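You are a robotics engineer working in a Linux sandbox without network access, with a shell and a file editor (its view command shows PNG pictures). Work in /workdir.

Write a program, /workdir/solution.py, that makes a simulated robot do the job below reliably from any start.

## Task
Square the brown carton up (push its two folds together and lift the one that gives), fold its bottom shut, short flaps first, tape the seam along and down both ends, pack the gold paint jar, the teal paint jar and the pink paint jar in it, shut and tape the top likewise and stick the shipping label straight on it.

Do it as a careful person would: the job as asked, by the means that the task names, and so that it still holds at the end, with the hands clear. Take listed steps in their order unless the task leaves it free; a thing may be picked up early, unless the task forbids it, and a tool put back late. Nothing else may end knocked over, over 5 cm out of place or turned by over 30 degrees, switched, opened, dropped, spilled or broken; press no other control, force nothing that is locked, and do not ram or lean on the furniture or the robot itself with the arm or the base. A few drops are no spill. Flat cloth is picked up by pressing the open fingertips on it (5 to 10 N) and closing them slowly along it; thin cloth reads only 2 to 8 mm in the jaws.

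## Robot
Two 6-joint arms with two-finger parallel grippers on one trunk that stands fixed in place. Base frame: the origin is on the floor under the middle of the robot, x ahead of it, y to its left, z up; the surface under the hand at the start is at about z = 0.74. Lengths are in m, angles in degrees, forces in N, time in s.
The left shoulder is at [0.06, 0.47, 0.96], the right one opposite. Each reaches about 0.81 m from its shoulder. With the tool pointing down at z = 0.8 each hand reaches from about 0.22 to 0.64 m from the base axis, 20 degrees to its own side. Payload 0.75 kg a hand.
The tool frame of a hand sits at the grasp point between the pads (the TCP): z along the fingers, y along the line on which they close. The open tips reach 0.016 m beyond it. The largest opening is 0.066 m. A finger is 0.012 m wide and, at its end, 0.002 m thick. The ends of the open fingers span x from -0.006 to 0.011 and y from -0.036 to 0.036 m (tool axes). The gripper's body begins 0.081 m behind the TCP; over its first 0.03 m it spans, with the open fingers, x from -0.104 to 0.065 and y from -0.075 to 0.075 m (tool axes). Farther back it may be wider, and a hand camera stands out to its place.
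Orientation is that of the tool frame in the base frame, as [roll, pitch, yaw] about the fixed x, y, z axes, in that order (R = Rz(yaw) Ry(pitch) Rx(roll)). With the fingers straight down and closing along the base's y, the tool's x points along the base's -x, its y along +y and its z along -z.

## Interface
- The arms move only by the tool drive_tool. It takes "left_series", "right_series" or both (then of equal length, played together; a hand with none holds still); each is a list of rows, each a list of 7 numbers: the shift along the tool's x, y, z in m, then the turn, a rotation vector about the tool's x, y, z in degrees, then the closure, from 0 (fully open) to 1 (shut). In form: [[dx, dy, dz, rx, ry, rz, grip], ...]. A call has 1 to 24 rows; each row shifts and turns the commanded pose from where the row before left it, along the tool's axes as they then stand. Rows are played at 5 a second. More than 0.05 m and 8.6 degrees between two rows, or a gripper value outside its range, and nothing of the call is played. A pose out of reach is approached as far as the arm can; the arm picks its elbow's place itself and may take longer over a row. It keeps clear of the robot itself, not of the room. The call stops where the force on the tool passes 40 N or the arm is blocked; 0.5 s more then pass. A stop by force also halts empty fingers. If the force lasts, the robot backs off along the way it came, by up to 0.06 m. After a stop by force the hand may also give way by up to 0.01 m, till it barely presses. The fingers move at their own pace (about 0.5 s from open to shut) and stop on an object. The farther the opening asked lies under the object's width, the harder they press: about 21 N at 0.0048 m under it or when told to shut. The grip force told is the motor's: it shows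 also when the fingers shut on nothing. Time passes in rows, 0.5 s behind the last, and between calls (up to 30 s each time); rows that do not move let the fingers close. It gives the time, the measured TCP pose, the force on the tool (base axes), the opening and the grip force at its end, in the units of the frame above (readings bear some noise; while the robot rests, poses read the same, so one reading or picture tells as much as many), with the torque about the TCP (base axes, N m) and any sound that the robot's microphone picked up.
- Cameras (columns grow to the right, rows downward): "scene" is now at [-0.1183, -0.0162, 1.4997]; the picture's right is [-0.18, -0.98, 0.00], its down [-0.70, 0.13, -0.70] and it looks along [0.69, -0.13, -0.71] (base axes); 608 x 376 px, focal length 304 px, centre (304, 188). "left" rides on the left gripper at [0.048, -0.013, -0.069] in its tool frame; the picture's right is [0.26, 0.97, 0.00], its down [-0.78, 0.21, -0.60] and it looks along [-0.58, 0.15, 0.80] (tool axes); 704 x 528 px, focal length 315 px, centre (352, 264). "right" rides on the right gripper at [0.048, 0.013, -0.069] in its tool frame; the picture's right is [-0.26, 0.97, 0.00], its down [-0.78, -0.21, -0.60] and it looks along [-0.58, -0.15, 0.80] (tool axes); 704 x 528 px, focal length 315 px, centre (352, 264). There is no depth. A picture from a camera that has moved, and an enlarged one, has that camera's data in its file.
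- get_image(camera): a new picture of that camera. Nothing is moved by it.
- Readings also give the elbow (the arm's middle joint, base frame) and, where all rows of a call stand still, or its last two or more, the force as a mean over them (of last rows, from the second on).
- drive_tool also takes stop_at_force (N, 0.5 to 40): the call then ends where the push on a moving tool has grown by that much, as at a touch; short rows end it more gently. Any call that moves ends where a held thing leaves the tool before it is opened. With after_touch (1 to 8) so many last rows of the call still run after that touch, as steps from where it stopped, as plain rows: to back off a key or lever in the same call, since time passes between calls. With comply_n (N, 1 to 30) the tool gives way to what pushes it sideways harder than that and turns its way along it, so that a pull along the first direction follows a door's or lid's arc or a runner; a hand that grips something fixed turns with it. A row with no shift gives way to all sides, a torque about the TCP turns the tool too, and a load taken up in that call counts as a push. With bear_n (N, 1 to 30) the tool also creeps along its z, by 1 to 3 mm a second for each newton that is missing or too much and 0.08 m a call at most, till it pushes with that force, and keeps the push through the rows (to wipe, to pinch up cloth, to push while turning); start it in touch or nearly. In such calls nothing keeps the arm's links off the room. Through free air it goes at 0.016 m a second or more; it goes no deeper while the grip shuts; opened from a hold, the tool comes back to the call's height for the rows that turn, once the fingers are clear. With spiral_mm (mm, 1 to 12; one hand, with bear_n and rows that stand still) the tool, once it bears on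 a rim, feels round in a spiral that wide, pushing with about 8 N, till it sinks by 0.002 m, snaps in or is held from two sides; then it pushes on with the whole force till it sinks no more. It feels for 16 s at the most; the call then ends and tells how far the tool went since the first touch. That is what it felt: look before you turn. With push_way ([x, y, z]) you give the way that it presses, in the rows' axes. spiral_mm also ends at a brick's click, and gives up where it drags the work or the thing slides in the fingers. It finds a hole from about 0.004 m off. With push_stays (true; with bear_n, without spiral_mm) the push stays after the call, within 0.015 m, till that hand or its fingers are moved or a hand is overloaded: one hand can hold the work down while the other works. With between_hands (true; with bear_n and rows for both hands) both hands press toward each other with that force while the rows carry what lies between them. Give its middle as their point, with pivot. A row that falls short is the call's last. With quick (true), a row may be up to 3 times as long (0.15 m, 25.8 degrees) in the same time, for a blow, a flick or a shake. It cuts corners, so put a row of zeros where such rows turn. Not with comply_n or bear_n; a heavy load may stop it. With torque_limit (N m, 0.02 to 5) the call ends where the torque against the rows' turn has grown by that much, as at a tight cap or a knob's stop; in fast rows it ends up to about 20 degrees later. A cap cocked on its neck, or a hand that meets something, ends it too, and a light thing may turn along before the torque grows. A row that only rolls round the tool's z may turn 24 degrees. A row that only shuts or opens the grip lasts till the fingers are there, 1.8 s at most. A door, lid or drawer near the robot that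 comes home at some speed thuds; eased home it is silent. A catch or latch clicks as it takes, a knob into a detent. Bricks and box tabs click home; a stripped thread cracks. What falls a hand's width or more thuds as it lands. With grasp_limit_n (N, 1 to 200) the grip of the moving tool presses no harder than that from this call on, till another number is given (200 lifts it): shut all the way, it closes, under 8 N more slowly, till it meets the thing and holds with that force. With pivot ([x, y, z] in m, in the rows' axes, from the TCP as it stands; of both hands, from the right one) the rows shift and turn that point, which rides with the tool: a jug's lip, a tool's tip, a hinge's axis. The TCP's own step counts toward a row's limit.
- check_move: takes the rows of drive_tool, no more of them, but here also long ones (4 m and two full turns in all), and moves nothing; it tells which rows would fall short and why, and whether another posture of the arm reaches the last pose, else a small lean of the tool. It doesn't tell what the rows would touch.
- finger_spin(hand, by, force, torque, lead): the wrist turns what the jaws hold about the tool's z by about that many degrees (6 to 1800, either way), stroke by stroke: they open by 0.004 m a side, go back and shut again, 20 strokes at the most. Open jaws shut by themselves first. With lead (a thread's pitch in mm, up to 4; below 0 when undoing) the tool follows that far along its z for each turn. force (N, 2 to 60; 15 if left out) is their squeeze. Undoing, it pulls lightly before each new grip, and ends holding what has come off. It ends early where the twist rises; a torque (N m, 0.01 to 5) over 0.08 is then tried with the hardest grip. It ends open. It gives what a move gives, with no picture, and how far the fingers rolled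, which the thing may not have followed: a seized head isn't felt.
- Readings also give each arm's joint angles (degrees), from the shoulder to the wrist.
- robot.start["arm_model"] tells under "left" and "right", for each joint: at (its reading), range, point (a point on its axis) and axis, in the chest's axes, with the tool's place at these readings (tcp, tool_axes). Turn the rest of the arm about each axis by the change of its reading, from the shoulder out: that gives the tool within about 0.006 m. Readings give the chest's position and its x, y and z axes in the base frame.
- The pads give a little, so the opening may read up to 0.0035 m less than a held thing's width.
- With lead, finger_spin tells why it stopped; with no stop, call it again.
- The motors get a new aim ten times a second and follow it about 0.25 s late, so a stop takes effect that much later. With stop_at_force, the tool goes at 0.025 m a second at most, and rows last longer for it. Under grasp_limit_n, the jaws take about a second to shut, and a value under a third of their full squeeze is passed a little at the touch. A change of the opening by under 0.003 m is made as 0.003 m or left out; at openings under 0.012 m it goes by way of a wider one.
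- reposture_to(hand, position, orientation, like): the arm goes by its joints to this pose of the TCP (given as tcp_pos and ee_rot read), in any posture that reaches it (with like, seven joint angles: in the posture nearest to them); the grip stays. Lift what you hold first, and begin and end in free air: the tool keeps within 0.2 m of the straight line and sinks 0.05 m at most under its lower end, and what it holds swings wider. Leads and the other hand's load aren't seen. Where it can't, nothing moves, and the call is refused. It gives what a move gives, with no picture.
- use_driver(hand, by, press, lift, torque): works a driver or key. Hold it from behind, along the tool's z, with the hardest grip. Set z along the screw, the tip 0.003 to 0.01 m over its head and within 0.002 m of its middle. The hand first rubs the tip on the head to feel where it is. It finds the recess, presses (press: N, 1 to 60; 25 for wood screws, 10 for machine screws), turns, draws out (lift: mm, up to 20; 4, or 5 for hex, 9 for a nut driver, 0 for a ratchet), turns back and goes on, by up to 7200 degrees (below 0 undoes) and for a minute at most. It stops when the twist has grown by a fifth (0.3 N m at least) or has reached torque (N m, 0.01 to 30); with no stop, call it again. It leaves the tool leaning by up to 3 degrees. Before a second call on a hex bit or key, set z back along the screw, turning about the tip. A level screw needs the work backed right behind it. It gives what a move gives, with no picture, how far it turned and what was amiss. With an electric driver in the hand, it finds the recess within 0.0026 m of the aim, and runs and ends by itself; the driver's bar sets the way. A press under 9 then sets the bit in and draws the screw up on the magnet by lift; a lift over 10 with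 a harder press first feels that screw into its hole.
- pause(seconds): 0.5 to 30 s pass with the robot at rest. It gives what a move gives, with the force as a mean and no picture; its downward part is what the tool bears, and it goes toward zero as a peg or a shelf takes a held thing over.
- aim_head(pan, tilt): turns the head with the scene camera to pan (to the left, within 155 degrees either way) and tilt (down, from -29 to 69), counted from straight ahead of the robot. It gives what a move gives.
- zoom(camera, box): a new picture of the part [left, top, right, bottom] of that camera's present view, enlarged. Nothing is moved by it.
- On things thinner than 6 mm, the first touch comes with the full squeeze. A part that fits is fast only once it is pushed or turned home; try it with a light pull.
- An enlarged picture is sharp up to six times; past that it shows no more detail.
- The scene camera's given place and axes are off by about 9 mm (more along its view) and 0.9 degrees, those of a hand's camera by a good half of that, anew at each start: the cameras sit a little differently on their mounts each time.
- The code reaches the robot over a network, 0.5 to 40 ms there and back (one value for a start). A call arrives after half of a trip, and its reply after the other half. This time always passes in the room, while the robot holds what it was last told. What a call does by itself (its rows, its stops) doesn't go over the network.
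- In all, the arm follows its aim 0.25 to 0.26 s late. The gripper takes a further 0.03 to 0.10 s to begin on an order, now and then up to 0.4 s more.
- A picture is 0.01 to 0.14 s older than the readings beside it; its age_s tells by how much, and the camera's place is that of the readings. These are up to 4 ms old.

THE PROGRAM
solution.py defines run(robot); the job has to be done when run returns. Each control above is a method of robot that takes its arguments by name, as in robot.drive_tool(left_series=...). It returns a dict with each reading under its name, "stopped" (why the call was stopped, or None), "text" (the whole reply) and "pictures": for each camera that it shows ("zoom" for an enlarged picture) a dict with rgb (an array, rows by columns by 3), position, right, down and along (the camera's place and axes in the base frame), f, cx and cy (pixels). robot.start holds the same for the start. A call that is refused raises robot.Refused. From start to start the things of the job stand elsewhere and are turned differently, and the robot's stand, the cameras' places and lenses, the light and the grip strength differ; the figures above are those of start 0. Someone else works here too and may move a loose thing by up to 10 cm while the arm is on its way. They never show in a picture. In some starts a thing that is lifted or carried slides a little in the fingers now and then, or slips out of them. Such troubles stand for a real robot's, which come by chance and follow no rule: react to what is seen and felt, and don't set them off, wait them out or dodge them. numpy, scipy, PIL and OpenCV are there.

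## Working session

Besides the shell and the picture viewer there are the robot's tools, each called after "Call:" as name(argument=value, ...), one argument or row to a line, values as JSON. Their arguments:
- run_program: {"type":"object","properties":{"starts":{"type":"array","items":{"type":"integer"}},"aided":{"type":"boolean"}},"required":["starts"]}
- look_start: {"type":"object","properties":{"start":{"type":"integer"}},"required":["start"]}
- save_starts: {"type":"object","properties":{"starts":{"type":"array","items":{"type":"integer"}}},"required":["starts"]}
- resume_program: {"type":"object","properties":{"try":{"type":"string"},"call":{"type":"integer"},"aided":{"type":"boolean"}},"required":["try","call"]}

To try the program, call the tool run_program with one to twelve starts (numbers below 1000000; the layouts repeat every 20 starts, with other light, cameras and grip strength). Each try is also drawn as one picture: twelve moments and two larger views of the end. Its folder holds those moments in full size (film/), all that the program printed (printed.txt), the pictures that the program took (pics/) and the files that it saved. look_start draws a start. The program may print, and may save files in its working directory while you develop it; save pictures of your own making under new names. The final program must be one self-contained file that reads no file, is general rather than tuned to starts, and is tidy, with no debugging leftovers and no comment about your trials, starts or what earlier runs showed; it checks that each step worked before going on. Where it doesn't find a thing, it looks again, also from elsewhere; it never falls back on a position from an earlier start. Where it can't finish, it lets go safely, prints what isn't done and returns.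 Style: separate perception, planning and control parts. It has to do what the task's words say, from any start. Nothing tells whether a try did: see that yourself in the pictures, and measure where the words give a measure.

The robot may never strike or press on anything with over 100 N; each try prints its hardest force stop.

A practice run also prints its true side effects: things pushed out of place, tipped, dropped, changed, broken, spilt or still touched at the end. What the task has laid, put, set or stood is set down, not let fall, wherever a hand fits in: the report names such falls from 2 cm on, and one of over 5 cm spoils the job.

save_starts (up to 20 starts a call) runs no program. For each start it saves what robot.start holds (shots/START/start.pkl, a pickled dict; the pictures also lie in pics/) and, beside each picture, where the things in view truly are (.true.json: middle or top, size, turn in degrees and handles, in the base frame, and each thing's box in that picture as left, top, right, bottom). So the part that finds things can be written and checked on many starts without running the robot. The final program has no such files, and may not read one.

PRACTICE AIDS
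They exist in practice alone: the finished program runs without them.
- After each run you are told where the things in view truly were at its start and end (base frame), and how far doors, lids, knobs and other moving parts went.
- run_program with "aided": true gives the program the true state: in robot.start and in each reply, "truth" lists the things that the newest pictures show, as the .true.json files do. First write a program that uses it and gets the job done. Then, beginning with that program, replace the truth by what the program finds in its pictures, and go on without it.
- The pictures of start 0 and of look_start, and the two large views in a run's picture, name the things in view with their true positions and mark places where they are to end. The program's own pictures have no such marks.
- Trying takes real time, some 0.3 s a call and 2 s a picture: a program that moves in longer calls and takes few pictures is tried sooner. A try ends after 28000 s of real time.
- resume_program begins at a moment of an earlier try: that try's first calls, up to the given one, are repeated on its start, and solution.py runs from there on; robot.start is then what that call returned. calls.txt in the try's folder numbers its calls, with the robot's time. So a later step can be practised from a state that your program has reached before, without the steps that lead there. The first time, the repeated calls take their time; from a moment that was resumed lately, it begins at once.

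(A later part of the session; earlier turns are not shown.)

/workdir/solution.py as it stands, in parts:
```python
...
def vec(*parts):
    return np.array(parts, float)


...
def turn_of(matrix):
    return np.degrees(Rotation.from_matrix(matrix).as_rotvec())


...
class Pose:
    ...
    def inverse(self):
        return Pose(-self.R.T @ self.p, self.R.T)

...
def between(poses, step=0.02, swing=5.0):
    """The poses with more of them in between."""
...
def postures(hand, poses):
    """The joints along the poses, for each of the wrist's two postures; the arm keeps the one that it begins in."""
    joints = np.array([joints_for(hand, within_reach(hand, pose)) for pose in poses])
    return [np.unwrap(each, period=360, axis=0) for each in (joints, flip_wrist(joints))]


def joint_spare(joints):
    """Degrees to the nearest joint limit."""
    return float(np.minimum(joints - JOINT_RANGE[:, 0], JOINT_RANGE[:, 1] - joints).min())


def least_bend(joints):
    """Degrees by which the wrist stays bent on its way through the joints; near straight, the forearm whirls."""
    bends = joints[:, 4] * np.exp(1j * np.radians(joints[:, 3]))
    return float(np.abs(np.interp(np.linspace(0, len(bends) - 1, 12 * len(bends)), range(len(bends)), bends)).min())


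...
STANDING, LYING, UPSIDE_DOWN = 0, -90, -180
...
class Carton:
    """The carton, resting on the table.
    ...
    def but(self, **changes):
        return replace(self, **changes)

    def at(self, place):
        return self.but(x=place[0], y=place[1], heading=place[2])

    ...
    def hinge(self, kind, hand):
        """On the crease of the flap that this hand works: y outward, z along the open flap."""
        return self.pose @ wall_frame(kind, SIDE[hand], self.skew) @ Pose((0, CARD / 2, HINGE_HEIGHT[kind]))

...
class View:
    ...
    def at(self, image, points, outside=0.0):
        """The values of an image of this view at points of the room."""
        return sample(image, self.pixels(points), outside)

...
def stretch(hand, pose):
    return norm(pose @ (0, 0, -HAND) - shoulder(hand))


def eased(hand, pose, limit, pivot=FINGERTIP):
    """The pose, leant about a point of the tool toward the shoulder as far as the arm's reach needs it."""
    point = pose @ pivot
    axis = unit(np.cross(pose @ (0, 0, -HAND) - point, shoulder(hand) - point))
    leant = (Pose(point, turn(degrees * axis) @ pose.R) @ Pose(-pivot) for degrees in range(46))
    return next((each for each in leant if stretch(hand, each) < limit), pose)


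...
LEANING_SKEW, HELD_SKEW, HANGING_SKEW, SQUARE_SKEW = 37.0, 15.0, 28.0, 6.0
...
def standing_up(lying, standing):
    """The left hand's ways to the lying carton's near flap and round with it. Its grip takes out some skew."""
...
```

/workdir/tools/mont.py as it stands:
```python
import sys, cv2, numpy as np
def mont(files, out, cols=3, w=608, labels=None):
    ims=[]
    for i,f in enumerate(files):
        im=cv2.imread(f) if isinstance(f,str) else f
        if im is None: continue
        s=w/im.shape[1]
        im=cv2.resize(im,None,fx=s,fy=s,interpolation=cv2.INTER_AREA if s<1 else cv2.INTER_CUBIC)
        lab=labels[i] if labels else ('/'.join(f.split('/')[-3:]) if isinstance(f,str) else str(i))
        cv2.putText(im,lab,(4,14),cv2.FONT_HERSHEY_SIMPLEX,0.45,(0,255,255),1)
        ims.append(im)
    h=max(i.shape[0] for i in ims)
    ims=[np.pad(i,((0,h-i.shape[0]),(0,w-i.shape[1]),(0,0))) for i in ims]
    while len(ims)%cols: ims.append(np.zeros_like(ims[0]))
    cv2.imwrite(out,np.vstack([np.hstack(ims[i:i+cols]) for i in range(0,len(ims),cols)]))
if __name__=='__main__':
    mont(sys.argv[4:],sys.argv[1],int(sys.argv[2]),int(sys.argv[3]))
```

```bash
cd /workdir; sed -n 290,545p src/d_plan.py
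```

```text
    """What stands about on the table, as columns, and how hard it makes a move."""

    CELL, CORNER, CELLS = 0.008, vec(0.0, -0.9, TABLE), (110, 230, 40)

    def __init__(self, shape, table_edge):
        self.table_edge = table_edge
        heights = np.zeros(self.CELLS[:2], np.float32)
        for part in sorted(shape, key=lambda part: part[:, 2].max()):
            corners = np.int32((part[:, 1::-1] - self.CORNER[1::-1]) / self.CELL * 16)
            cv2.fillConvexPoly(heights, cv2.convexHull(corners), part[:, 2].max() - TABLE, cv2.LINE_8, 4)
        solid = np.arange(self.CELLS[2]) * self.CELL < heights[..., None]
        self.distance = (ndimage.distance_transform_edt(~solid) - ndimage.distance_transform_edt(solid)) * self.CELL

    def gap(self, balls, plate_factor=1.0):
        """The least gap to anything; that to the robot's own base plate counts with a factor."""
        things = ndimage.map_coordinates(self.distance, ((balls[:, :3] - self.CORNER) / self.CELL).T, order=1, mode="nearest")
        beyond = balls[:, [0, 2]] - (PLATE_FRONT, PLATE_TOP)
        plate = np.linalg.norm(np.maximum(beyond, 0), axis=1) + np.minimum(beyond.max(1), 0)
        return np.minimum(things - balls[:, 3], plate_factor * (plate - balls[:, 3])).min()

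    def carton_strain(self, *cartons):
        """About 1 where the carton touches something or comes near to falling off the table."""
        return max(shortfall(self.gap(carton_balls(carton), 0.5), 0.018) + shortfall(carton.x - self.table_edge - 0.065, 0.025)
                   for carton in cartons)

    def strain(self, hand, poses, grip=None, comfortable=0.025):
        """About 1 where the arm, going through the poses, touches something or is at the end of its reach or a joint."""
        options = postures(hand, poses)
        balls = [arm_balls(hand, pose, joints) for pose, joints in zip(poses, options[0])]
        balls += [balls_at(pose @ grip.inverse(), GUN_BALLS) for pose in poses if grip is not None]
        return (shortfall(self.gap(np.vstack(balls), 2), comfortable)
                + shortfall(0.602 - max(stretch(hand, pose) for pose in poses), 0.025)
                + shortfall(max(map(joint_spare, options)), 12) + shortfall(least_bend(options[0]), 15))

    def both(self, way):
        return sum(self.strain(hand, way(hand)) for hand in HANDS)


def easiest(strain, usual, steps):
    """The numbers near the usual ones with the least strain."""
    def score(x):
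        return -strain(x) - 0.004 * np.sum(((x - usual) / steps) ** 2)

    best, top = climb(score, usual, steps, 2)
    if top > -0.15:
        return best
    scattered = usual + steps * np.random.default_rng(0).uniform(-3.5, 3.5, (60 * len(usual), len(usual)))
    fits = [(best, top)] + [climb(score, start, steps, 2) for start in sorted(scattered, key=score)[-2:]]
    return max(fits, key=lambda result: result[1])[0]


# ----- the ways to and from the work ------------------------------------------------------------------

CLEAR_HEIGHT = 1.03
PARKED = vec(-45, -20, 85)


def raised(hand, joints):
    """The joints that hold the hand as these do, but above everything on the table."""
    pose = tool_at(hand, joints)
    balls = balls_at(pose, HAND_BALLS)
    pose = pose.shifted(0, 0, max(0.0, CLEAR_HEIGHT - (balls[:, 2] - balls[:, 3]).min()))
    wrist = pose @ (0, 0, -HAND) - shoulder(hand)
    excess = norm(wrist[:2]) - np.sqrt(0.575 ** 2 - wrist[2] ** 2)
    pose = pose.shifted(-unit(wrist * (1, 1, 0)) * max(0.0, excess))
    return np.clip(joints_near(hand, pose, joints), JOINT_RANGE[:, 0] + 3, JOINT_RANGE[:, 1] - 3)


def lookout(hand):
    """From here the hand's camera overlooks its half of the table."""
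    return Pose((0.28, 0.25 * SIDE[hand], 1.12), DOWN)


def way_out(hand, joints):
    """Up, and out to the side, where the arm hides nothing."""
    up = raised(hand, joints)
    return [up, np.r_[PARKED, up[3:]]]


def rows_between(hand, first, last, pace):
    """How many rows it takes to turn the joints evenly from the first to the last."""
    poses = [tool_at(hand, first + k / 8 * (last - first)) for k in range(9)]
    steps = [before.inverse() @ after for before, after in zip(poses, poses[1:])]
    return int(max(np.abs(last - first).max() / 9, *(8 * max(norm(s.p) / 0.042, norm(turn_of(s.R)) / 7.5) for s in steps)) / pace) + 1


def posture_for(hand, path):
    """Joints for the first pose from which the path can be played, with the forearm twisted little if that will do."""
    return max(postures(hand, between(path)), key=lambda joints: min(joint_spare(joints), 20) - abs(joints[0, 3]) / 30)[0]


def way_in(hand, path):
    """From the side to the first pose of a path."""
    joints = posture_for(hand, path)
    return way_out(hand, joints)[::-1] + [joints]


# ----- the places at which the work is done -----------------------------------------------------------

def plan_parking(room, bare, foot):
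    """The nearest spot out of the work's way for a jar; bare tells how much of a spot's ground is bare table."""
    spots = [vec(x, y, TABLE) for x in np.arange(room.table_edge + 0.06, 0.5, 0.02) for y in np.arange(0.3, 0.8, 0.02)]
    free = [spot for spot in spots if room.gap(np.array([(*spot[:2], TABLE + 0.03, 0)])) > 0.075 and bare(spot) > 0.9]
    return min(free, key=lambda spot: norm(spot - foot) + abs(spot[0] - 0.36), default=None)


def reaching_strain(room, lying):
    way = standing_up(lying, lying)[0]
    return room.carton_strain(lying) + room.strain("left", way + [way[1].toward(way[2], 0.6)])


def plan_shove(room, lying):
    """How far the lying carton is pushed away from the robot for the hand to get at it, and the strain with that."""
    strains = {by: reaching_strain(room, shoved(lying, by)) + 0.1 * (by > 0) + by for by in (0, 0.02, 0.035, 0.05)}
    return min(strains.items(), key=lambda item: item[1])


def opening_strain(room, flat, along):
    floor = flat.floor @ Pose((along, 0, 0))
    ways = {"left": [beside_fold(floor, "left", 0.018, 0), raising(floor, 80, 0.035), raising(floor, 115, 0.06)],
            "right": [beside_fold(floor, "right", 0.018, 0), on_arc(floor, 60), on_arc(floor, 115)]}
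    return (room.carton_strain(flat, flat.skewed(-26.0)) + room.both(ways.get) + shortfall(0.045 - abs(along), 0.035)
            + plan_shove(room, flat.skewed(LEANING_SKEW))[1])


def plan_opening(room, flat):
    """Where the flat carton is opened, which is where it lies if that will do, and how far along the folds."""
    along = easiest(lambda x: opening_strain(room, flat, x[0]), vec(0), vec(0.01))[0]
    here = opening_strain(room, flat, along)
    if here < 0.25:
        return flat, along
    usual = vec(np.clip(flat.x, 0.38, 0.43), max(flat.y, -0.19), -5, 0)
    best = easiest(lambda x: opening_strain(room, flat.at(x), x[3]), usual, vec(0.02, 0.04, 8, 0.015))
    return (flat, along) if here < opening_strain(room, flat.at(best), best[3]) + 0.1 else (flat.at(best), best[3])


def sliding_strain(room, flat, goal, stances, along):
    floors = [carton.floor @ Pose((along, 0, 0)) for carton in (flat, goal)]
    return shortfall(0.075 - abs(along), 0.04) + room.both(
        lambda hand: [beside_fold(floor, hand, 0.016, 0, stances) for floor in floors])


def plan_sliding(room, flat, goal):
    """The two hands' stances, and their place along the folds."""
    def plan(x, facing):
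        return {"left": (x[0], facing), "right": (x[1], 1)}, x[2]

    plans = [plan(easiest(lambda x: sliding_strain(room, flat, goal, *plan(x, facing)), vec(22, 22, 0), vec(5, 5, 0.02)), facing)
             for facing in (1, -1)]
    return min(plans, key=lambda each: round(sliding_strain(room, flat, goal, *each), 1))


def carrying_strain(room, carton):
    return room.both(lambda hand: [by_short_flap(carton, hand, 10, 0.045)])


def standing_strain(room, lying, standing):
    return (room.carton_strain(*turning(lying, standing, 3)[1:]) + room.strain("left", standing_up(lying, standing)[1])
            + carrying_strain(room, standing) + (0 if lying.is_tube else packing_strain(room, standing)))


def plan_standing(room, lying):
    """Where the lying carton is stood up."""
    standing = lying.but(roll=STANDING, skew=HANGING_SKEW if lying.is_tube else 0.0)
    usual = vec(0.36, -0.02, 25) if lying.is_tube else vec(0.37, 0.03, 10)
    return standing.at(easiest(lambda x: standing_strain(room, lying, standing.at(x)), usual, vec(0.015, 0.03, 6)))


def plan_overbending(room, carton, skew):
    """Where the carton is bent to that skew."""
    bent = carton.but(skew=skew)
    return bent.at(easiest(lambda x: room.carton_strain(bent.at(x)) + carrying_strain(room, bent.at(x)),
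                           vec(0.37, -0.05, 25 + skew / 2), vec(0.015, 0.03, 6)))


def taping_strain(room, carton):
    shut = carton.but(flaps=FLAPS_SHUT)
    left = [push_long(carton, "left", -18, 0.045), push_long(carton, "left", 66), on_seam(shut, 0, -0.013),
            beside_seam(shut, 0, 0.05, 0)]
    right = [push_long(carton, "right", -18, 0.045), push_long(carton, "right", 58)]
    return (room.carton_strain(carton) + room.strain("left", left) + room.strain("right", right)
            + room.strain("right", [roller_at(shut, *point) @ SWUNG_GRIP for point in TAPE_ROUTE], SWUNG_GRIP)
            + carrying_strain(room, carton)
            + room.both(lambda hand: [push_short(carton, hand, -25, 0.04), push_short(carton, hand, 115)])
            + room.both(lambda hand: [astride(carton, hand, -0.015, z) for z in (0.055, -0.025)]))


def hug_strain(room, first, last, slopes):
    way = turning(first, last, 4)
    return room.carton_strain(*way) + sum(
        room.strain(hand, [hug(step, hand, slope, gap, lift) for step, gap, lift in
                           zip(way, (0.035, 0, 0, 0, 0.035), (0, *HUG_LIFTS[1::2], 0))])
        for hand, slope in zip(HANDS, slopes))


def lying_after(taped):
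    """The carton with its taped end up, told from its open end."""
    return taped.but(roll=UPSIDE_DOWN, flaps=FLAPS_OPEN, other_flaps=FLAPS_SHUT)


def plan_taping(room, carton):
    """Where the standing carton is shut and taped."""
    def strain(x):
        tipping = room.both(lambda hand: [hug(lying_after(carton.at(x)), hand, 42, 0.035)])
        return taping_strain(room, carton.at(x)) + (tipping if carton.is_tube else 0)

    return carton.at(easiest(strain, vec(0.385, -0.11, 52), vec(0.015, 0.03, 5)))


def packing_strain(room, carton):
    return sum(room.strain("left", [in_berth(carton, berth, berth[0], 0.19), in_berth(carton, berth, berth[1], 0)])
               for berth in BERTHS)


def in_reach(carton, berth):
    return stretch("left", in_berth(carton, berth, berth[0], 0.19)) < 0.615


def plan_packing(room, carton):
    """Where a carton that stands out of the packing hand's reach is carried."""
    def strain(x):
        return room.carton_strain(carton.at(x)) + carrying_strain(room, carton.at(x)) + packing_strain(room, carton.at(x))

    return carton.at(easiest(strain, vec(0.37, 0.03, 10), vec(0.015, 0.03, 6)))


def plan_jar_azimuth(room, carton, berth, foot):
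    """The hand's azimuth at the jar, from which it gets to the berth within its joints' range."""
    def strain(azimuth):
        way = [jar_grip(foot, azimuth, berth[3], up) for up in (0, 0.19)] + [in_berth(carton, berth, berth[0], 0.19)]
        return room.strain("left", between(way, 0.1, 30)) + 0.05 * (wrap(azimuth - carton.heading - berth[2]) / 180) ** 2

    return min(range(-180, 180, 15), key=strain)


def plan_hug(room, carton):
    """Where the upside-down carton is laid on its side, and the two hands' slopes for it."""
    lying = carton.but(roll=LYING)

    def strain(x):
        return hug_strain(room, carton, lying.at(x), x[3:]) + reaching_strain(room, lying.at(x))

    best = max((easiest(strain, vec(0.4, -0.03, 10, slope, 42), vec(0.015, 0.04, 8, 3, 3)) for slope in (32, 48)),
               key=lambda x: -strain(x))
    return lying.at(best), dict(zip(HANDS, best[3:]))


def label_route(label, carton, tilt, azimuth):
    taking = ((0.03, 0.06), (0.03, 0.012), (-0.045, 0), (0.02, 0), (-0.06, 0.03), (-0.11, 0.05), (-0.11, 0.11))
    return ([label_grip(label, tilt, *point, azimuth) for point in taking]
            + [laying(label_shown(carton), Pose((0, 0, 0)), azimuth), label_grip(label_place(carton), 20, 0, 0, azimuth)])


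def plan_label(room, label, carton):
    """The hand's tilt and azimuth for taking the label."""
    return easiest(lambda x: room.strain("left", label_route(label, carton, *x)[:-1], comfortable=0.02), vec(15, 0), vec(3, 4))
```

```bash
cd /workdir; cat src/e_control.py; for s in 176 177 180; do echo == $s; cat runs/125_start$s/printed.txt; done; cat tools/near2.py | head -60
```

```text
# =====================================================================================================
# Control
# =====================================================================================================

OPEN, SHUT = 0.0, 1.0
MOST_ROWS = 24
EASING = (0.015, 0.006, 0.002)
FEELING_STEP = 0.0022
WIDTHS = {"jar": (0.036, 0.056), "tape gun": (0.017, 0.03), "carton": (0.0012, 0.012)}


class Trouble(Exception):
    """A step did not work."""


def closure(opening):
    return 1 - opening / FULL_OPENING


def both(way):
    return {hand: way(hand) for hand in HANDS}


class Arm:
    """Turns wanted poses into rows. Each joint is led by its friction and its sag, so that it gets there."""

    def __init__(self, hand, pose, joints):
        self.hand, self.grip, self.trim, self.holds, self.parked = hand, OPEN, np.zeros(6), None, False
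        self.restart(pose, joints)

    def restart(self, pose, joints):
        self.want = self.sent = pose
        self.joints, self.way = joints_near(self.hand, pose, joints), np.zeros(6)

    def led(self):
        """What to ask for so that the tool comes to rest at the wanted pose."""
        out = norm((self.want @ (0, 0, -0.1) - shoulder(self.hand))[:2])
        friction = vec(0.14, 0.12 + 2.1 * out, 0.46, 0.18, 0.25, 0.2)
        sag = vec(0, 3.35 * out - 0.27, 0.42, 0, 0, 0)
        return tool_at(self.hand, self.joints + self.way * friction - sag - self.trim)

    def row_to(self, pose, grip):
        joints = joints_near(self.hand, pose, self.joints)
        self.way = np.clip(self.way + wrap(joints - self.joints) / 0.15, -1, 1)
        self.want, self.joints, self.grip, self.parked = pose, joints, grip, False
        self.holds = self.holds if grip == SHUT else None
        step = self.sent.inverse() @ self.led()
        shift, rotation = step.p, turn_of(step.R)
        share = min(1, 0.049 / max(norm(shift), 1e-9), 8.5 / max(norm(rotation), 1e-9))
        self.sent = self.sent @ Pose(share * shift, turn(share * rotation))
        return [float(x) for x in (*(share * shift), *(share * rotation), grip)]

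    def learn_trim(self, measured):
        joints = joints_near(self.hand, measured, self.joints)
        self.trim = np.clip(self.trim + 0.55 * wrap(joints - self.joints), -2.5, 2.5)
        self.joints = joints


class Arms:
    """Moves the hands through poses in the base frame."""

    def __init__(self, robot):
        self.robot, self.reading, self.sounds = robot, robot.start, []
        self.arms = both(lambda hand: Arm(hand, self.pose(hand), self.joints(hand)))

    def call(self, name, **arguments):
        self.reading = getattr(self.robot, name)(**arguments)
        for line in self.reading["text"].splitlines():
            if line.startswith("heard:"):
                self.sounds += line[6:].replace(",", " ").split()

    def pose(self, hand):
        R = Rotation.from_euler("xyz", self.reading[hand + "_ee_rot"], degrees=True).as_matrix()
        return Pose(self.reading[hand + "_tcp_pos"], R)

    def joints(self, hand):
        return np.delete(self.reading[hand + "_joint angles"], 2)

    def tip(self, hand):
        return self.pose(hand) @ FINGERTIP

    def want(self, hand):
        return self.arms[hand].want

    def lag(self, hand):
        """What the hand is short of the wanted place; it grows with the push on what the hand touches."""
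        return self.want(hand).p - self.pose(hand).p

    def force(self, hand):
        return vec(*self.reading[hand + "_ft_force"])

    def opening(self, hand):
        return self.reading[hand + "_width"]

    def hold(self, hand, thing):
        """Checks that the thing is in the shut hand, now and after each call till the hand is opened."""
        least, most = WIDTHS[thing]
        self.arms[hand].holds = thing if least < self.opening(hand) < most else None
        if not self.holds(hand):
            raise Trouble(f"the {thing} is not in the hand")

    def holds(self, hand):
        return self.arms[hand].holds

    def relax(self):
        """Takes the pressure off whatever the hands touch; two shut hands part, as they may clamp it between them."""
        busy = [hand for hand in HANDS if hand not in self.parked()]
        clamping = len(busy) == 2 and max(map(self.opening, HANDS)) < 0.001
        apart = 0.02 * clamping * unit((self.tip("left") - self.tip("right")) * (1, 1, 0))
        if busy:
            self.move(**{hand: self.pose(hand).shifted(SIDE[hand] * apart + 0.002 * UP) for hand in busy}, step=0.008)

    def play(self, rows, **arguments):
        """Plays rows of a pose and a closure for each hand that moves; a call that ends early is taken up again."""
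        breaks = 0
        while rows:
            series = {hand + "_series": [self.arms[hand].row_to(*row[hand]) for row in rows[:MOST_ROWS]] for hand in rows[0]}
            self.call("drive_tool", **series, **arguments)
            stopped, short = self.reading["stopped"], re.search("out of reach.*", self.reading["text"])
            for hand, arm in self.arms.items():
                if stopped or (short and hand in rows[0]):
                    arm.restart(self.pose(hand), self.joints(hand))
                    arm.sent = arm.led()
                arm.joints = joints_near(hand, arm.want, self.joints(hand))
                if arm.holds:
                    self.hold(hand, arm.holds)
            if stopped and "left the tool" not in stopped:
                raise Trouble("a hand met something")
            breaks += bool(short) and not re.search(r"short by 0\.0(0|1\b)", short[0])
            if breaks > 3:
                raise Trouble("a hand could not reach its place")
            row = re.search(r"row (\d+)", stopped or (short[0] if short else ""))
            rows = rows[min(int(row[1]), max(len(rows) - 1, 1)) if row else MOST_ROWS:]

    def move(self, step=0.03, swing=6.0, **arguments):
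        """left, right: a pose, a closure, a pair of them or a list of such entries; both lists are played together."""
        paths = {hand: arguments.pop(hand) for hand in HANDS if hand in arguments}
        paths = {hand: path if isinstance(path, list) else [path] for hand, path in paths.items()}
        now = {hand: (self.want(hand), self.arms[hand].grip) for hand in paths}
        rows, last = [], max(map(len, paths.values())) - 1
        for index in range(last + 1):
            goal, count, size = {}, 1, 0
            for hand, path in paths.items():
                entry, (pose, grip) = path[min(index, len(path) - 1)], now[hand]
                goal[hand] = entry if isinstance(entry, tuple) else (entry, grip) if isinstance(entry, Pose) else (pose, entry)
                way = pose.inverse() @ goal[hand][0]
                shift, angle = norm(way.p), norm(turn_of(way.R))
                needed = max(shift / step, angle / swing, wrist_travel(hand, pose, goal[hand][0]) / 9)
                count, size = max(count, int(np.ceil(needed - 1e-6))), max(size, shift + 0.003 * angle)
            shares = [(k + 1) / count for k in range(count)]
            if index == last:
                shares[-1:] = [1 - left / size for left in EASING if left < 0.7 * size / count] + [1]
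            rows += [{hand: (now[hand][0].toward(pose, share), grip) for hand, (pose, grip) in goal.items()}
                     for share in shares]
            now = goal
        if "bear_n" in arguments:  # the push lasts for one call only
            rows = [rows[round(k)] for k in np.linspace(0, len(rows) - 1, min(len(rows), MOST_ROWS))]
        self.play(rows, **arguments)

    def glide(self, pace=1.0, **ways):
        """left, right: lists of joints, between which each joint turns evenly."""
        rows, now = [], {hand: self.arms[hand].joints for hand in ways}
        for leg in zip(*ways.values()):
            goal = dict(zip(ways, leg))
            count = max(rows_between(hand, now[hand], goal[hand], pace) for hand in ways)
            shares = [(k + 1) / count for k in range(count)]
            rows += [{hand: (tool_at(hand, now[hand] + share * (goal[hand] - now[hand])), self.arms[hand].grip)
                      for hand in ways} for share in shares]
            now = goal
        self.play(rows)

    def park(self, *hands):
        """Takes the hands up and out to the sides, and there brings the robot's own aim into step with ours."""
        hands = hands or HANDS
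        for hand in hands:
            self.arms[hand].trim = np.zeros(6)
        self.glide(**{hand: way_out(hand, self.arms[hand].joints) for hand in hands})
        for hand in hands:
            pose, joints = self.want(hand), self.arms[hand].joints
            self.call("reposture_to", hand=hand, position=pose.p.tolist(), like=np.insert(joints, 2, 0).tolist(),
                      orientation=Rotation.from_matrix(pose.R).as_euler("xyz", degrees=True).tolist())
            self.arms[hand].restart(pose, joints)
            self.arms[hand].parked = True

    def parked(self):
        return [hand for hand in HANDS if self.arms[hand].parked]

    def approach(self, grip, **paths):
        """From the sides to the first pose of each path, in a posture from which the rest can be played."""
        for hand in paths:
            self.arms[hand].grip = grip[hand] if isinstance(grip, dict) else grip
        self.glide(**{hand: way_in(hand, path) for hand, path in paths.items()})

    def settle(self, *hands):
        """In free air: takes out most of what is left between the wanted and the read pose."""
        off = [hand for hand in hands if norm(self.lag(hand)) > 0.004]
        for hand in off:
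            self.arms[hand].learn_trim(self.pose(hand))
        if off:
            self.move(**{hand: self.want(hand) for hand in off})

    def feel(self, reach, together=False, **ways):
        """Moves each hand on along its way till it is held back; if together, all go on till all are.

        A stretched arm shows the touch by its lag and a folded one by the force, which has less friction in it upward.
        """
        least = dict.fromkeys(ways, np.inf)
        for _ in range(int(reach / FEELING_STEP) + 1):
            least = {hand: min(least[hand], self.lag(hand) @ way) for hand, way in ways.items()}
            free = [hand for hand, way in ways.items()
                    if self.lag(hand) @ way < max(least[hand], -0.001) + 0.0038 and -self.force(hand) @ way < 25 - 10 * abs(way[2])]
            if not free:
                return
            self.move(**{hand: self.want(hand).shifted(FEELING_STEP * ways[hand]) for hand in (ways if together else free)})
        raise Trouble("a hand felt nothing where it should")
== 176
Trying to move the teal jar aside: the jar was moved.
Trying to stand the carton up: the carton is not in the hand.
Trying to stand the carton up: the carton is not in the hand.
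Trying to stand the carton up: the carton is not in the hand.
Trying to stand the carton up: a hand could not reach its place.
Not done: stand the carton up, square the carton, fold the bottom's short flaps, shut and tape the bottom, tip the carton on its side, stand the carton on its bottom, pack the gold jar, pack the teal jar, pack the pink jar, set the carton for taping, fold the top's short flaps, shut and tape the top, stick the label on, leave the tape gun in its place.
== 177
Trying to open the carton: the fold that gives is not to be seen.
Trying to square the carton: the carton is not square.
Trying to square the carton: the carton is not square.
Trying to shut and tape the bottom: the tape did not stick to the near wall.
Trying to shut and tape the bottom: the tape did not stick to the near wall.
Trying to shut and tape the bottom: the tape did not stick to the far wall.
Trying to let go: a hand met something.
Trying to shut and tape the bottom: the tape did not stick to the far wall.
Trying to let go: a hand met something.
Trying to let go: a hand met something.
Not done: shut and tape the bottom, tip the carton on its side, stand the carton on its bottom, pack the gold jar, pack the teal jar, pack the pink jar, set the carton for taping, fold the top's short flaps, shut and tape the top, stick the label on, leave the tape gun in its place.
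== 180
Trying to shut and tape the bottom: the tape did not stick to the far wall.
Trying to shut and tape the bottom: the tape did not stick to the far wall.
Trying to tip the carton on its side: a hand met something.
The carton is packed, taped and labelled.
import re,sys,glob
for d in sorted(sum((glob.glob(f'runs/{r}_start*') for r in sys.argv[1:]),[])):
    L=open(d+'/log.txt').read().split('\n')
    seen=set()
    for i,l in enumerate(L):
        m=re.match(r'=== (\d+)',l)
        if m: step=m[1]
        m=re.search(r'saw grip (\[.*?\]) pitch(\d+) roller \[(-?\d+) (-?\d+) (-?\d+)\] ERR (\[.*?\])',l)
        if m and int(m[3])<-110 and step not in seen:
            seen.add(step)
            def R(k): 
                r=re.search(r'roller\[(-?\d+) (-?\d+) (-?\d+)\] lean(-?\d+)',k); e=re.search(r'\|r p\[.*?\] e(\[.*?\])( r\[.*?\])?',k)
                return r and e and f"{r[1]},{r[3]}/{r[4]} e{e[1]}"
            before=[x for x in map(R,L[i-9:i]) if x][-3:]; after=[x for x in map(R,L[i:i+5]) if x][:2]
            print(d[5:].replace('_start','.'),step,before[0].split(' e')[0],'|',before[-1],'|| p',m[2],'ERR',m[6],'||',' | '.join(after))
```

```bash
cd /workdir; ls runs/125_start177; ls runs/125_start177/pics | wc -l; grep -n -i "snap\|rip\|thud" runs/125_start177/calls.txt | cut -c1-220 | head -70; sed -n 1,3p runs/125_start177/calls.txt | cut -c1-400; sed -n 1,161p src/b_things.py | grep -n "class Carton" -A95 | head -130
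```

```text
calls.txt
film
film.png
pics
printed.txt
solution.py
152
1 5.2 s drive_tool
2 6.0 s reposture_to
3 6.7 s reposture_to
93:class Carton:
94-    """The carton, resting on the table.
95-
96-    Its frame lies in its middle, with x along the seam toward the right hand and z toward the end that is worked on.
97-    That end is up while it stands and toward the robot while it lies. Skew is how far it is from square.
98-    """
99-
100-    x: float
101-    y: float
102-    heading: float = 0.0
103-    roll: float = STANDING
104-    skew: float = 0.0
105-    flaps: tuple = FLAPS_OPEN
106-    other_flaps: tuple = FLAPS_OPEN
107-
108-    def but(self, **changes):
109-        return replace(self, **changes)
110-
111-    def at(self, place):
112-        return self.but(x=place[0], y=place[1], heading=place[2])
113-
114-    def toward(self, other, share):
115-        return self.but(**{name: getattr(self, name) + share * (getattr(other, name) - getattr(self, name))
116-                           for name in ("x", "y", "heading", "roll", "skew")})
117-
118-    @property
119-    def is_tube(self):
120-        """Whether the end that is not worked on is still open."""
121-        return self.other_flaps == FLAPS_OPEN
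122-
123-    @property
124-    def may_shear(self):
125-        """It does unless it lies flat or an end is shut."""
126-        return self.skew != FLAT_SKEW and FLAPS_SHUT not in (self.flaps, self.other_flaps)
127-
128-    @property
129-    def place(self):
130-        return vec(self.x, self.y, self.heading)
131-
132-    @property
133-    def p(self):
134-        return self.pose.p
135-
136-    @cached_property
137-    def pose(self):
138-        R = rz(self.heading) @ ry(self.roll) @ rz(-90)
139-        return Pose((self.x, self.y, TABLE - (carton_panels(self.skew, self.flaps, self.other_flaps) @ R[2]).min()), R)
140-
141-    @property
142-    def shape(self):
143-        return self.pose @ carton_panels(self.skew, self.flaps, self.other_flaps)
144-
145-    @property
146-    def rim(self):
147-        return self.pose @ Pose((0, 0, DEPTH / 2))
148-
149-    def hinge(self, kind, hand):
150-        """On the crease of the flap that this hand works: y outward, z along the open flap."""
151-        return self.pose @ wall_frame(kind, SIDE[hand], self.skew) @ Pose((0, CARD / 2, HINGE_HEIGHT[kind]))
152-
153-    @property
154-    def floor(self):
155-        """While it lies: on the table under the middle of its lower wall, x away from the robot."""
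156-        return on_table(self.x, self.y, self.heading) @ Pose((0, WIDTH / 2 * sin(self.skew), 0))
157-
158-    def skewed(self, skew):
159-        """While it lies: with another skew and the lower wall left in its place."""
160-        x, y, _ = self.floor @ (0, -WIDTH / 2 * sin(skew), 0)
161-        return self.but(x=x, y=y, skew=skew)
```

```bash
cd /workdir; cat > /tmp/t176.py <<'E'
import sys; sys.path.insert(0,'/workdir')
from solution import *
np.set_printoptions(precision=3,suppress=True)
for x,y,h,sk in ((0.40,-0.20,7,43),(0.40,-0.19,-10,37),(0.41,-0.22,12,45),(0.40,-0.2,0,40)):
    lying=Carton(x,y,heading=h,roll=LYING,skew=sk)
    standing=lying.but(roll=STANDING,skew=HANGING_SKEW).at(vec(0.36,-0.02,25))
    a,b=standing_up(lying,standing)
    print(x,y,h,sk)
    for p in a+b:
        e=eased('left',p,0.595)
        print('  ',round(stretch('left',p),3),round(stretch('left',e),3),turn_of((p.inverse()@e).R))
    for name,way in (('plain',a+b),('eased',[eased('left',p,0.595) for p in a+b])):
        o=postures('left',between(way)); print(name,[round(joint_spare(j),1) for j in o],least_bend(o[0]))
    print('hinge axis in tool',a[2].R.T@lying.hinge('short','left').R[:,0])
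E
python3 /tmp/t176.py
```

```text
0.4 -0.2 7 43
   0.668 0.593 [19.669 -3.62  -0.182]
   0.66 0.592 [17.729 -3.11  -0.164]
   0.631 0.593 [ 9.828 -1.844 -0.091]
   0.633 0.592 [10.752 -2.319 -0.1  ]
   0.625 0.592 [ 8.425 -3.164 -0.078]
   0.623 0.592 [ 8.124 -3.872 -0.075]
   0.619 0.593 [ 7.077 -3.73  -0.066]
   0.61 0.594 [ 4.39  -2.393 -0.041]
   0.593 0.593 [0. 0. 0.]
   0.567 0.567 [0. 0. 0.]
plain [-2.1, -40.4] 92.93082608223516
eased [1.7, -40.4] 77.3327055762258
hinge axis in tool [-0.635 -0.469 -0.613]
0.4 -0.19 -10 37
   0.567 0.567 [0. 0. 0.]
   0.563 0.563 [0. 0. 0.]
   0.554 0.554 [0. 0. 0.]
   0.557 0.557 [0. 0. 0.]
   0.573 0.573 [0. 0. 0.]
   0.594 0.594 [0. 0. 0.]
   0.608 0.595 [ 3.117 -2.507 -0.029]
   0.609 0.594 [ 4.043 -2.942 -0.037]
   0.596 0.593 [ 0.843 -0.538 -0.008]
   0.567 0.567 [0. 0. 0.]
plain [3.9, -40.4] 67.75784163604452
eased [6.6, -40.4] 67.74899549169194
hinge axis in tool [-0.667 -0.375 -0.644]
0.41 -0.22 12 45
   0.716 0.594 [32.755 -4.003 -0.304]
   0.707 0.592 [30.799 -3.516 -0.286]
   0.674 0.591 [21.83  -2.723 -0.202]
   0.675 0.593 [21.747 -3.319 -0.202]
   0.657 0.594 [16.291 -4.857 -0.151]
   0.645 0.592 [13.937 -5.544 -0.129]
   0.632 0.592 [10.903 -5.012 -0.101]
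   0.616 0.594 [ 6.265 -3.122 -0.058]
   0.595 0.595 [0. 0. 0.]
   0.567 0.567 [0. 0. 0.]
plain [-2.2, -40.4] 96.36370338197523
eased [2.4, -40.4] 66.82908137942546
hinge axis in tool [-0.623 -0.5   -0.602]
0.4 -0.2 0 40
   0.629 0.592 [ 9.609 -2.767 -0.089]
   0.623 0.593 [ 7.706 -2.148 -0.071]
   0.601 0.594 [ 1.919 -0.562 -0.018]
   0.604 0.593 [ 2.857 -0.914 -0.026]
   0.606 0.595 [ 2.684 -1.339 -0.025]
   0.613 0.592 [ 5.146 -3.085 -0.048]
   0.616 0.593 [ 5.922 -3.732 -0.055]
   0.61 0.595 [ 4.26  -2.617 -0.039]
   0.594 0.594 [0. 0. 0.]
   0.567 0.567 [0. 0. 0.]
plain [-1.9, -40.4] 87.17554561704941
eased [1.4, -40.4] 81.68478008966143
hinge axis in tool [-0.652 -0.423 -0.63 ]
```

```bash
cd /workdir; grep -h "snap" runs/1[01]*/log.txt runs/12*/log.txt 2>/dev/null | grep -o "roller\[[-0-9 ]*\] lean-\?[0-9]*" | sort | uniq -c | sort -k2 | awk '{printf "%s %s %s %s; ", $2,$3,$4,$5}' | cut -c1-3500; echo; grep -l "did not stick to the near" runs/*/printed.txt | tr '\n' ' '
```

```text
runs/104_start60/printed.txt runs/110_start83/printed.txt runs/111_start100/printed.txt runs/121_start168/printed.txt runs/125_start177/printed.txt 
```

```bash
cd /workdir; ls runs/125_start177/pics | grep png | tail -45 | tr '\n' ' '; sed -n '/^def find_carton/,/^def /p' src/c_percept.py; sed -n '/^def fit_carton/,/^def /p' src/c_percept.py; sed -n '/^class View/,/^def /p' src/c_percept.py | head -50
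```

```text
337_zoom.png 342_zoom.png 353_zoom.png 355_zoom.png 361_zoom.png 372_zoom.png 374_zoom.png 380_zoom.png 384_zoom.png 395_zoom.png 400_zoom.png 409_zoom.png 411_zoom.png 416_zoom.png 426_zoom.png 429_zoom.png 438_zoom.png 468_zoom.png 510_zoom.png 512_zoom.png 518_zoom.png 526_zoom.png 528_zoom.png 533_zoom.png 543_zoom.png 546_zoom.png 556_zoom.png 583_zoom.png 626_zoom.png 628_zoom.png 630_zoom.png 636_zoom.png 644_zoom.png 646_zoom.png 652_zoom.png 661_zoom.png 664_zoom.png 709_zoom.png 715_zoom.png 724_zoom.png 726_scene.png 728_zoom.png 733_zoom.png 742_zoom.png 745_zoom.png def find_carton(view, expected, *others):
    """The carton in the state that fits best, near where it is expected or at any patch of card; or None."""
    evidence = view.evidence("brown")
    elsewhere = (point[:2] for point in blobs(view, view.colour("card"), expected.p[2], 0.015)[:3])
    for x, y in (expected.p[:2], *elsewhere):
        fits = [fit_carton(view, evidence, guess.but(x=x, y=y), guess.may_shear) for guess in (expected, *others)]
        merits = [score * (1 + 0.03 * (k == 0) - 0.2 * belied(view, fit)) for k, (fit, score) in enumerate(fits)]
        carton, score = fits[np.argmax(merits)]
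        inside = view.mask(carton.shape)
        around = view.mask(carton.p + 1.2 * (carton.shape - carton.p)) - inside
        if (carton.x > 0.22 and score > 0.35 * inside.sum() and filled(view, "brown", carton.shape) > 0.85
                and cv2.mean(view.colour("card"), around)[0] < 0.35):
            return carton
    return None


def is_taped(view, carton):
def fit_carton(view, evidence, guess, free_skew=False, reach=0.016):
    """The carton that covers the evidence best near a guess, and its score in pixels."""
    def carton(x):
        heading = guess.heading + wrap(x[2] - guess.heading, 180)
        return guess.but(x=x[0], y=x[1], heading=heading, skew=x[3] if free_skew else guess.skew)

    count = 4 if free_skew else 3
    smooth = cv2.GaussianBlur(evidence, (0, 0), 0.0015 * view.scale(guess.pose.p))
    best, score = climb(lambda x: covered(view, smooth, carton(x).shape), (*guess.place, guess.skew)[:count],
                        (reach, reach, 6, 6)[:count], 4)
    return carton(best), score


def belied(view, carton):
class View:
    """A picture with the camera that took it."""

    def __init__(self, picture, mount=Pose((0, 0, 0)), grey=128.0):
        self.picture = picture
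        self.pose = Pose(picture["position"], np.column_stack([picture[k] for k in ("right", "down", "along")])) @ mount
        self.focal, self.centre = picture["f"], vec(picture["cx"], picture["cy"]) - 0.5
        self.size = vec(*picture["rgb"].shape[1::-1])
        self.grey = grey

    @cached_property
    def hsv(self):
        balanced = cv2.GaussianBlur(np.float32(self.picture["rgb"] / self.grey), (0, 0), 0.7)
        return cv2.split(cv2.cvtColor(balanced, cv2.COLOR_RGB2HSV))

    def pixels(self, points):
        seen = (np.asarray(points) - self.pose.p) @ self.pose.R
        return self.centre + self.focal * seen[..., :2] / np.maximum(seen[..., 2:], 1e-3)

    def on_level(self, pixels, z):
        """Where the rays through the pixels meet a level."""
        flat = (np.asarray(pixels, float) - self.centre) / self.focal
        rays = np.concatenate([flat, np.ones_like(flat[..., :1])], -1) @ self.pose.R.T
        return self.pose.p + rays * (z - self.pose.p[2]) / rays[..., 2:]

    def scale(self, point):
        """Pixels to a metre at a point."""
        return self.focal / ((np.asarray(point) - self.pose.p) @ self.pose.R[:, 2])

    def colour(self, name):
        """From 0 to 1 for each pixel."""
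        hue, tolerance, *ranges = COLOURS[name]
        match = ramp(tolerance - np.abs(wrap(self.hsv[0] - hue)), 4)
        for channel, (low, high) in zip(self.hsv[1:], ranges):
            match = match * ramp(np.minimum(channel - low, high - channel), 0.1)
        return np.float32(match)

    def mask(self, shape):
        mask = np.zeros(self.picture["rgb"].shape[:2], np.uint8)
        for part in shape:
            corners = np.int32(np.clip(self.pixels(part), -9000, 9000) * 16)
            cv2.fillConvexPoly(mask, cv2.convexHull(corners), 1, cv2.LINE_8, 4)
        return mask

    def at(self, image, points, outside=0.0):
        """The values of an image of this view at points of the room."""
        return sample(image, self.pixels(points), outside)

    def evidence(self, name):
        """1 where a thing of that colour is, -1 where it is not, 0 where an arm may hide it."""
```

```bash
cd /workdir; P=runs/125_start177/pics; python3 tools/mont.py /tmp/m177.png 4 400 $P/{426,429,438,468,510,512,518,526,528,533,543,546,556,583,626,628,630,636}_zoom.png; ls runs/1[01]*/log.txt | wc -l; grep -h "snap" runs/1[01]*/log.txt | head -5 | cut -c1-400
```

```text
106
#271 !!  heard: snap
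#242 !!  heard: snap
#465 !!  heard: snap, rip
#466 !!  heard: snap
#541 !!  heard: snap, rip
```

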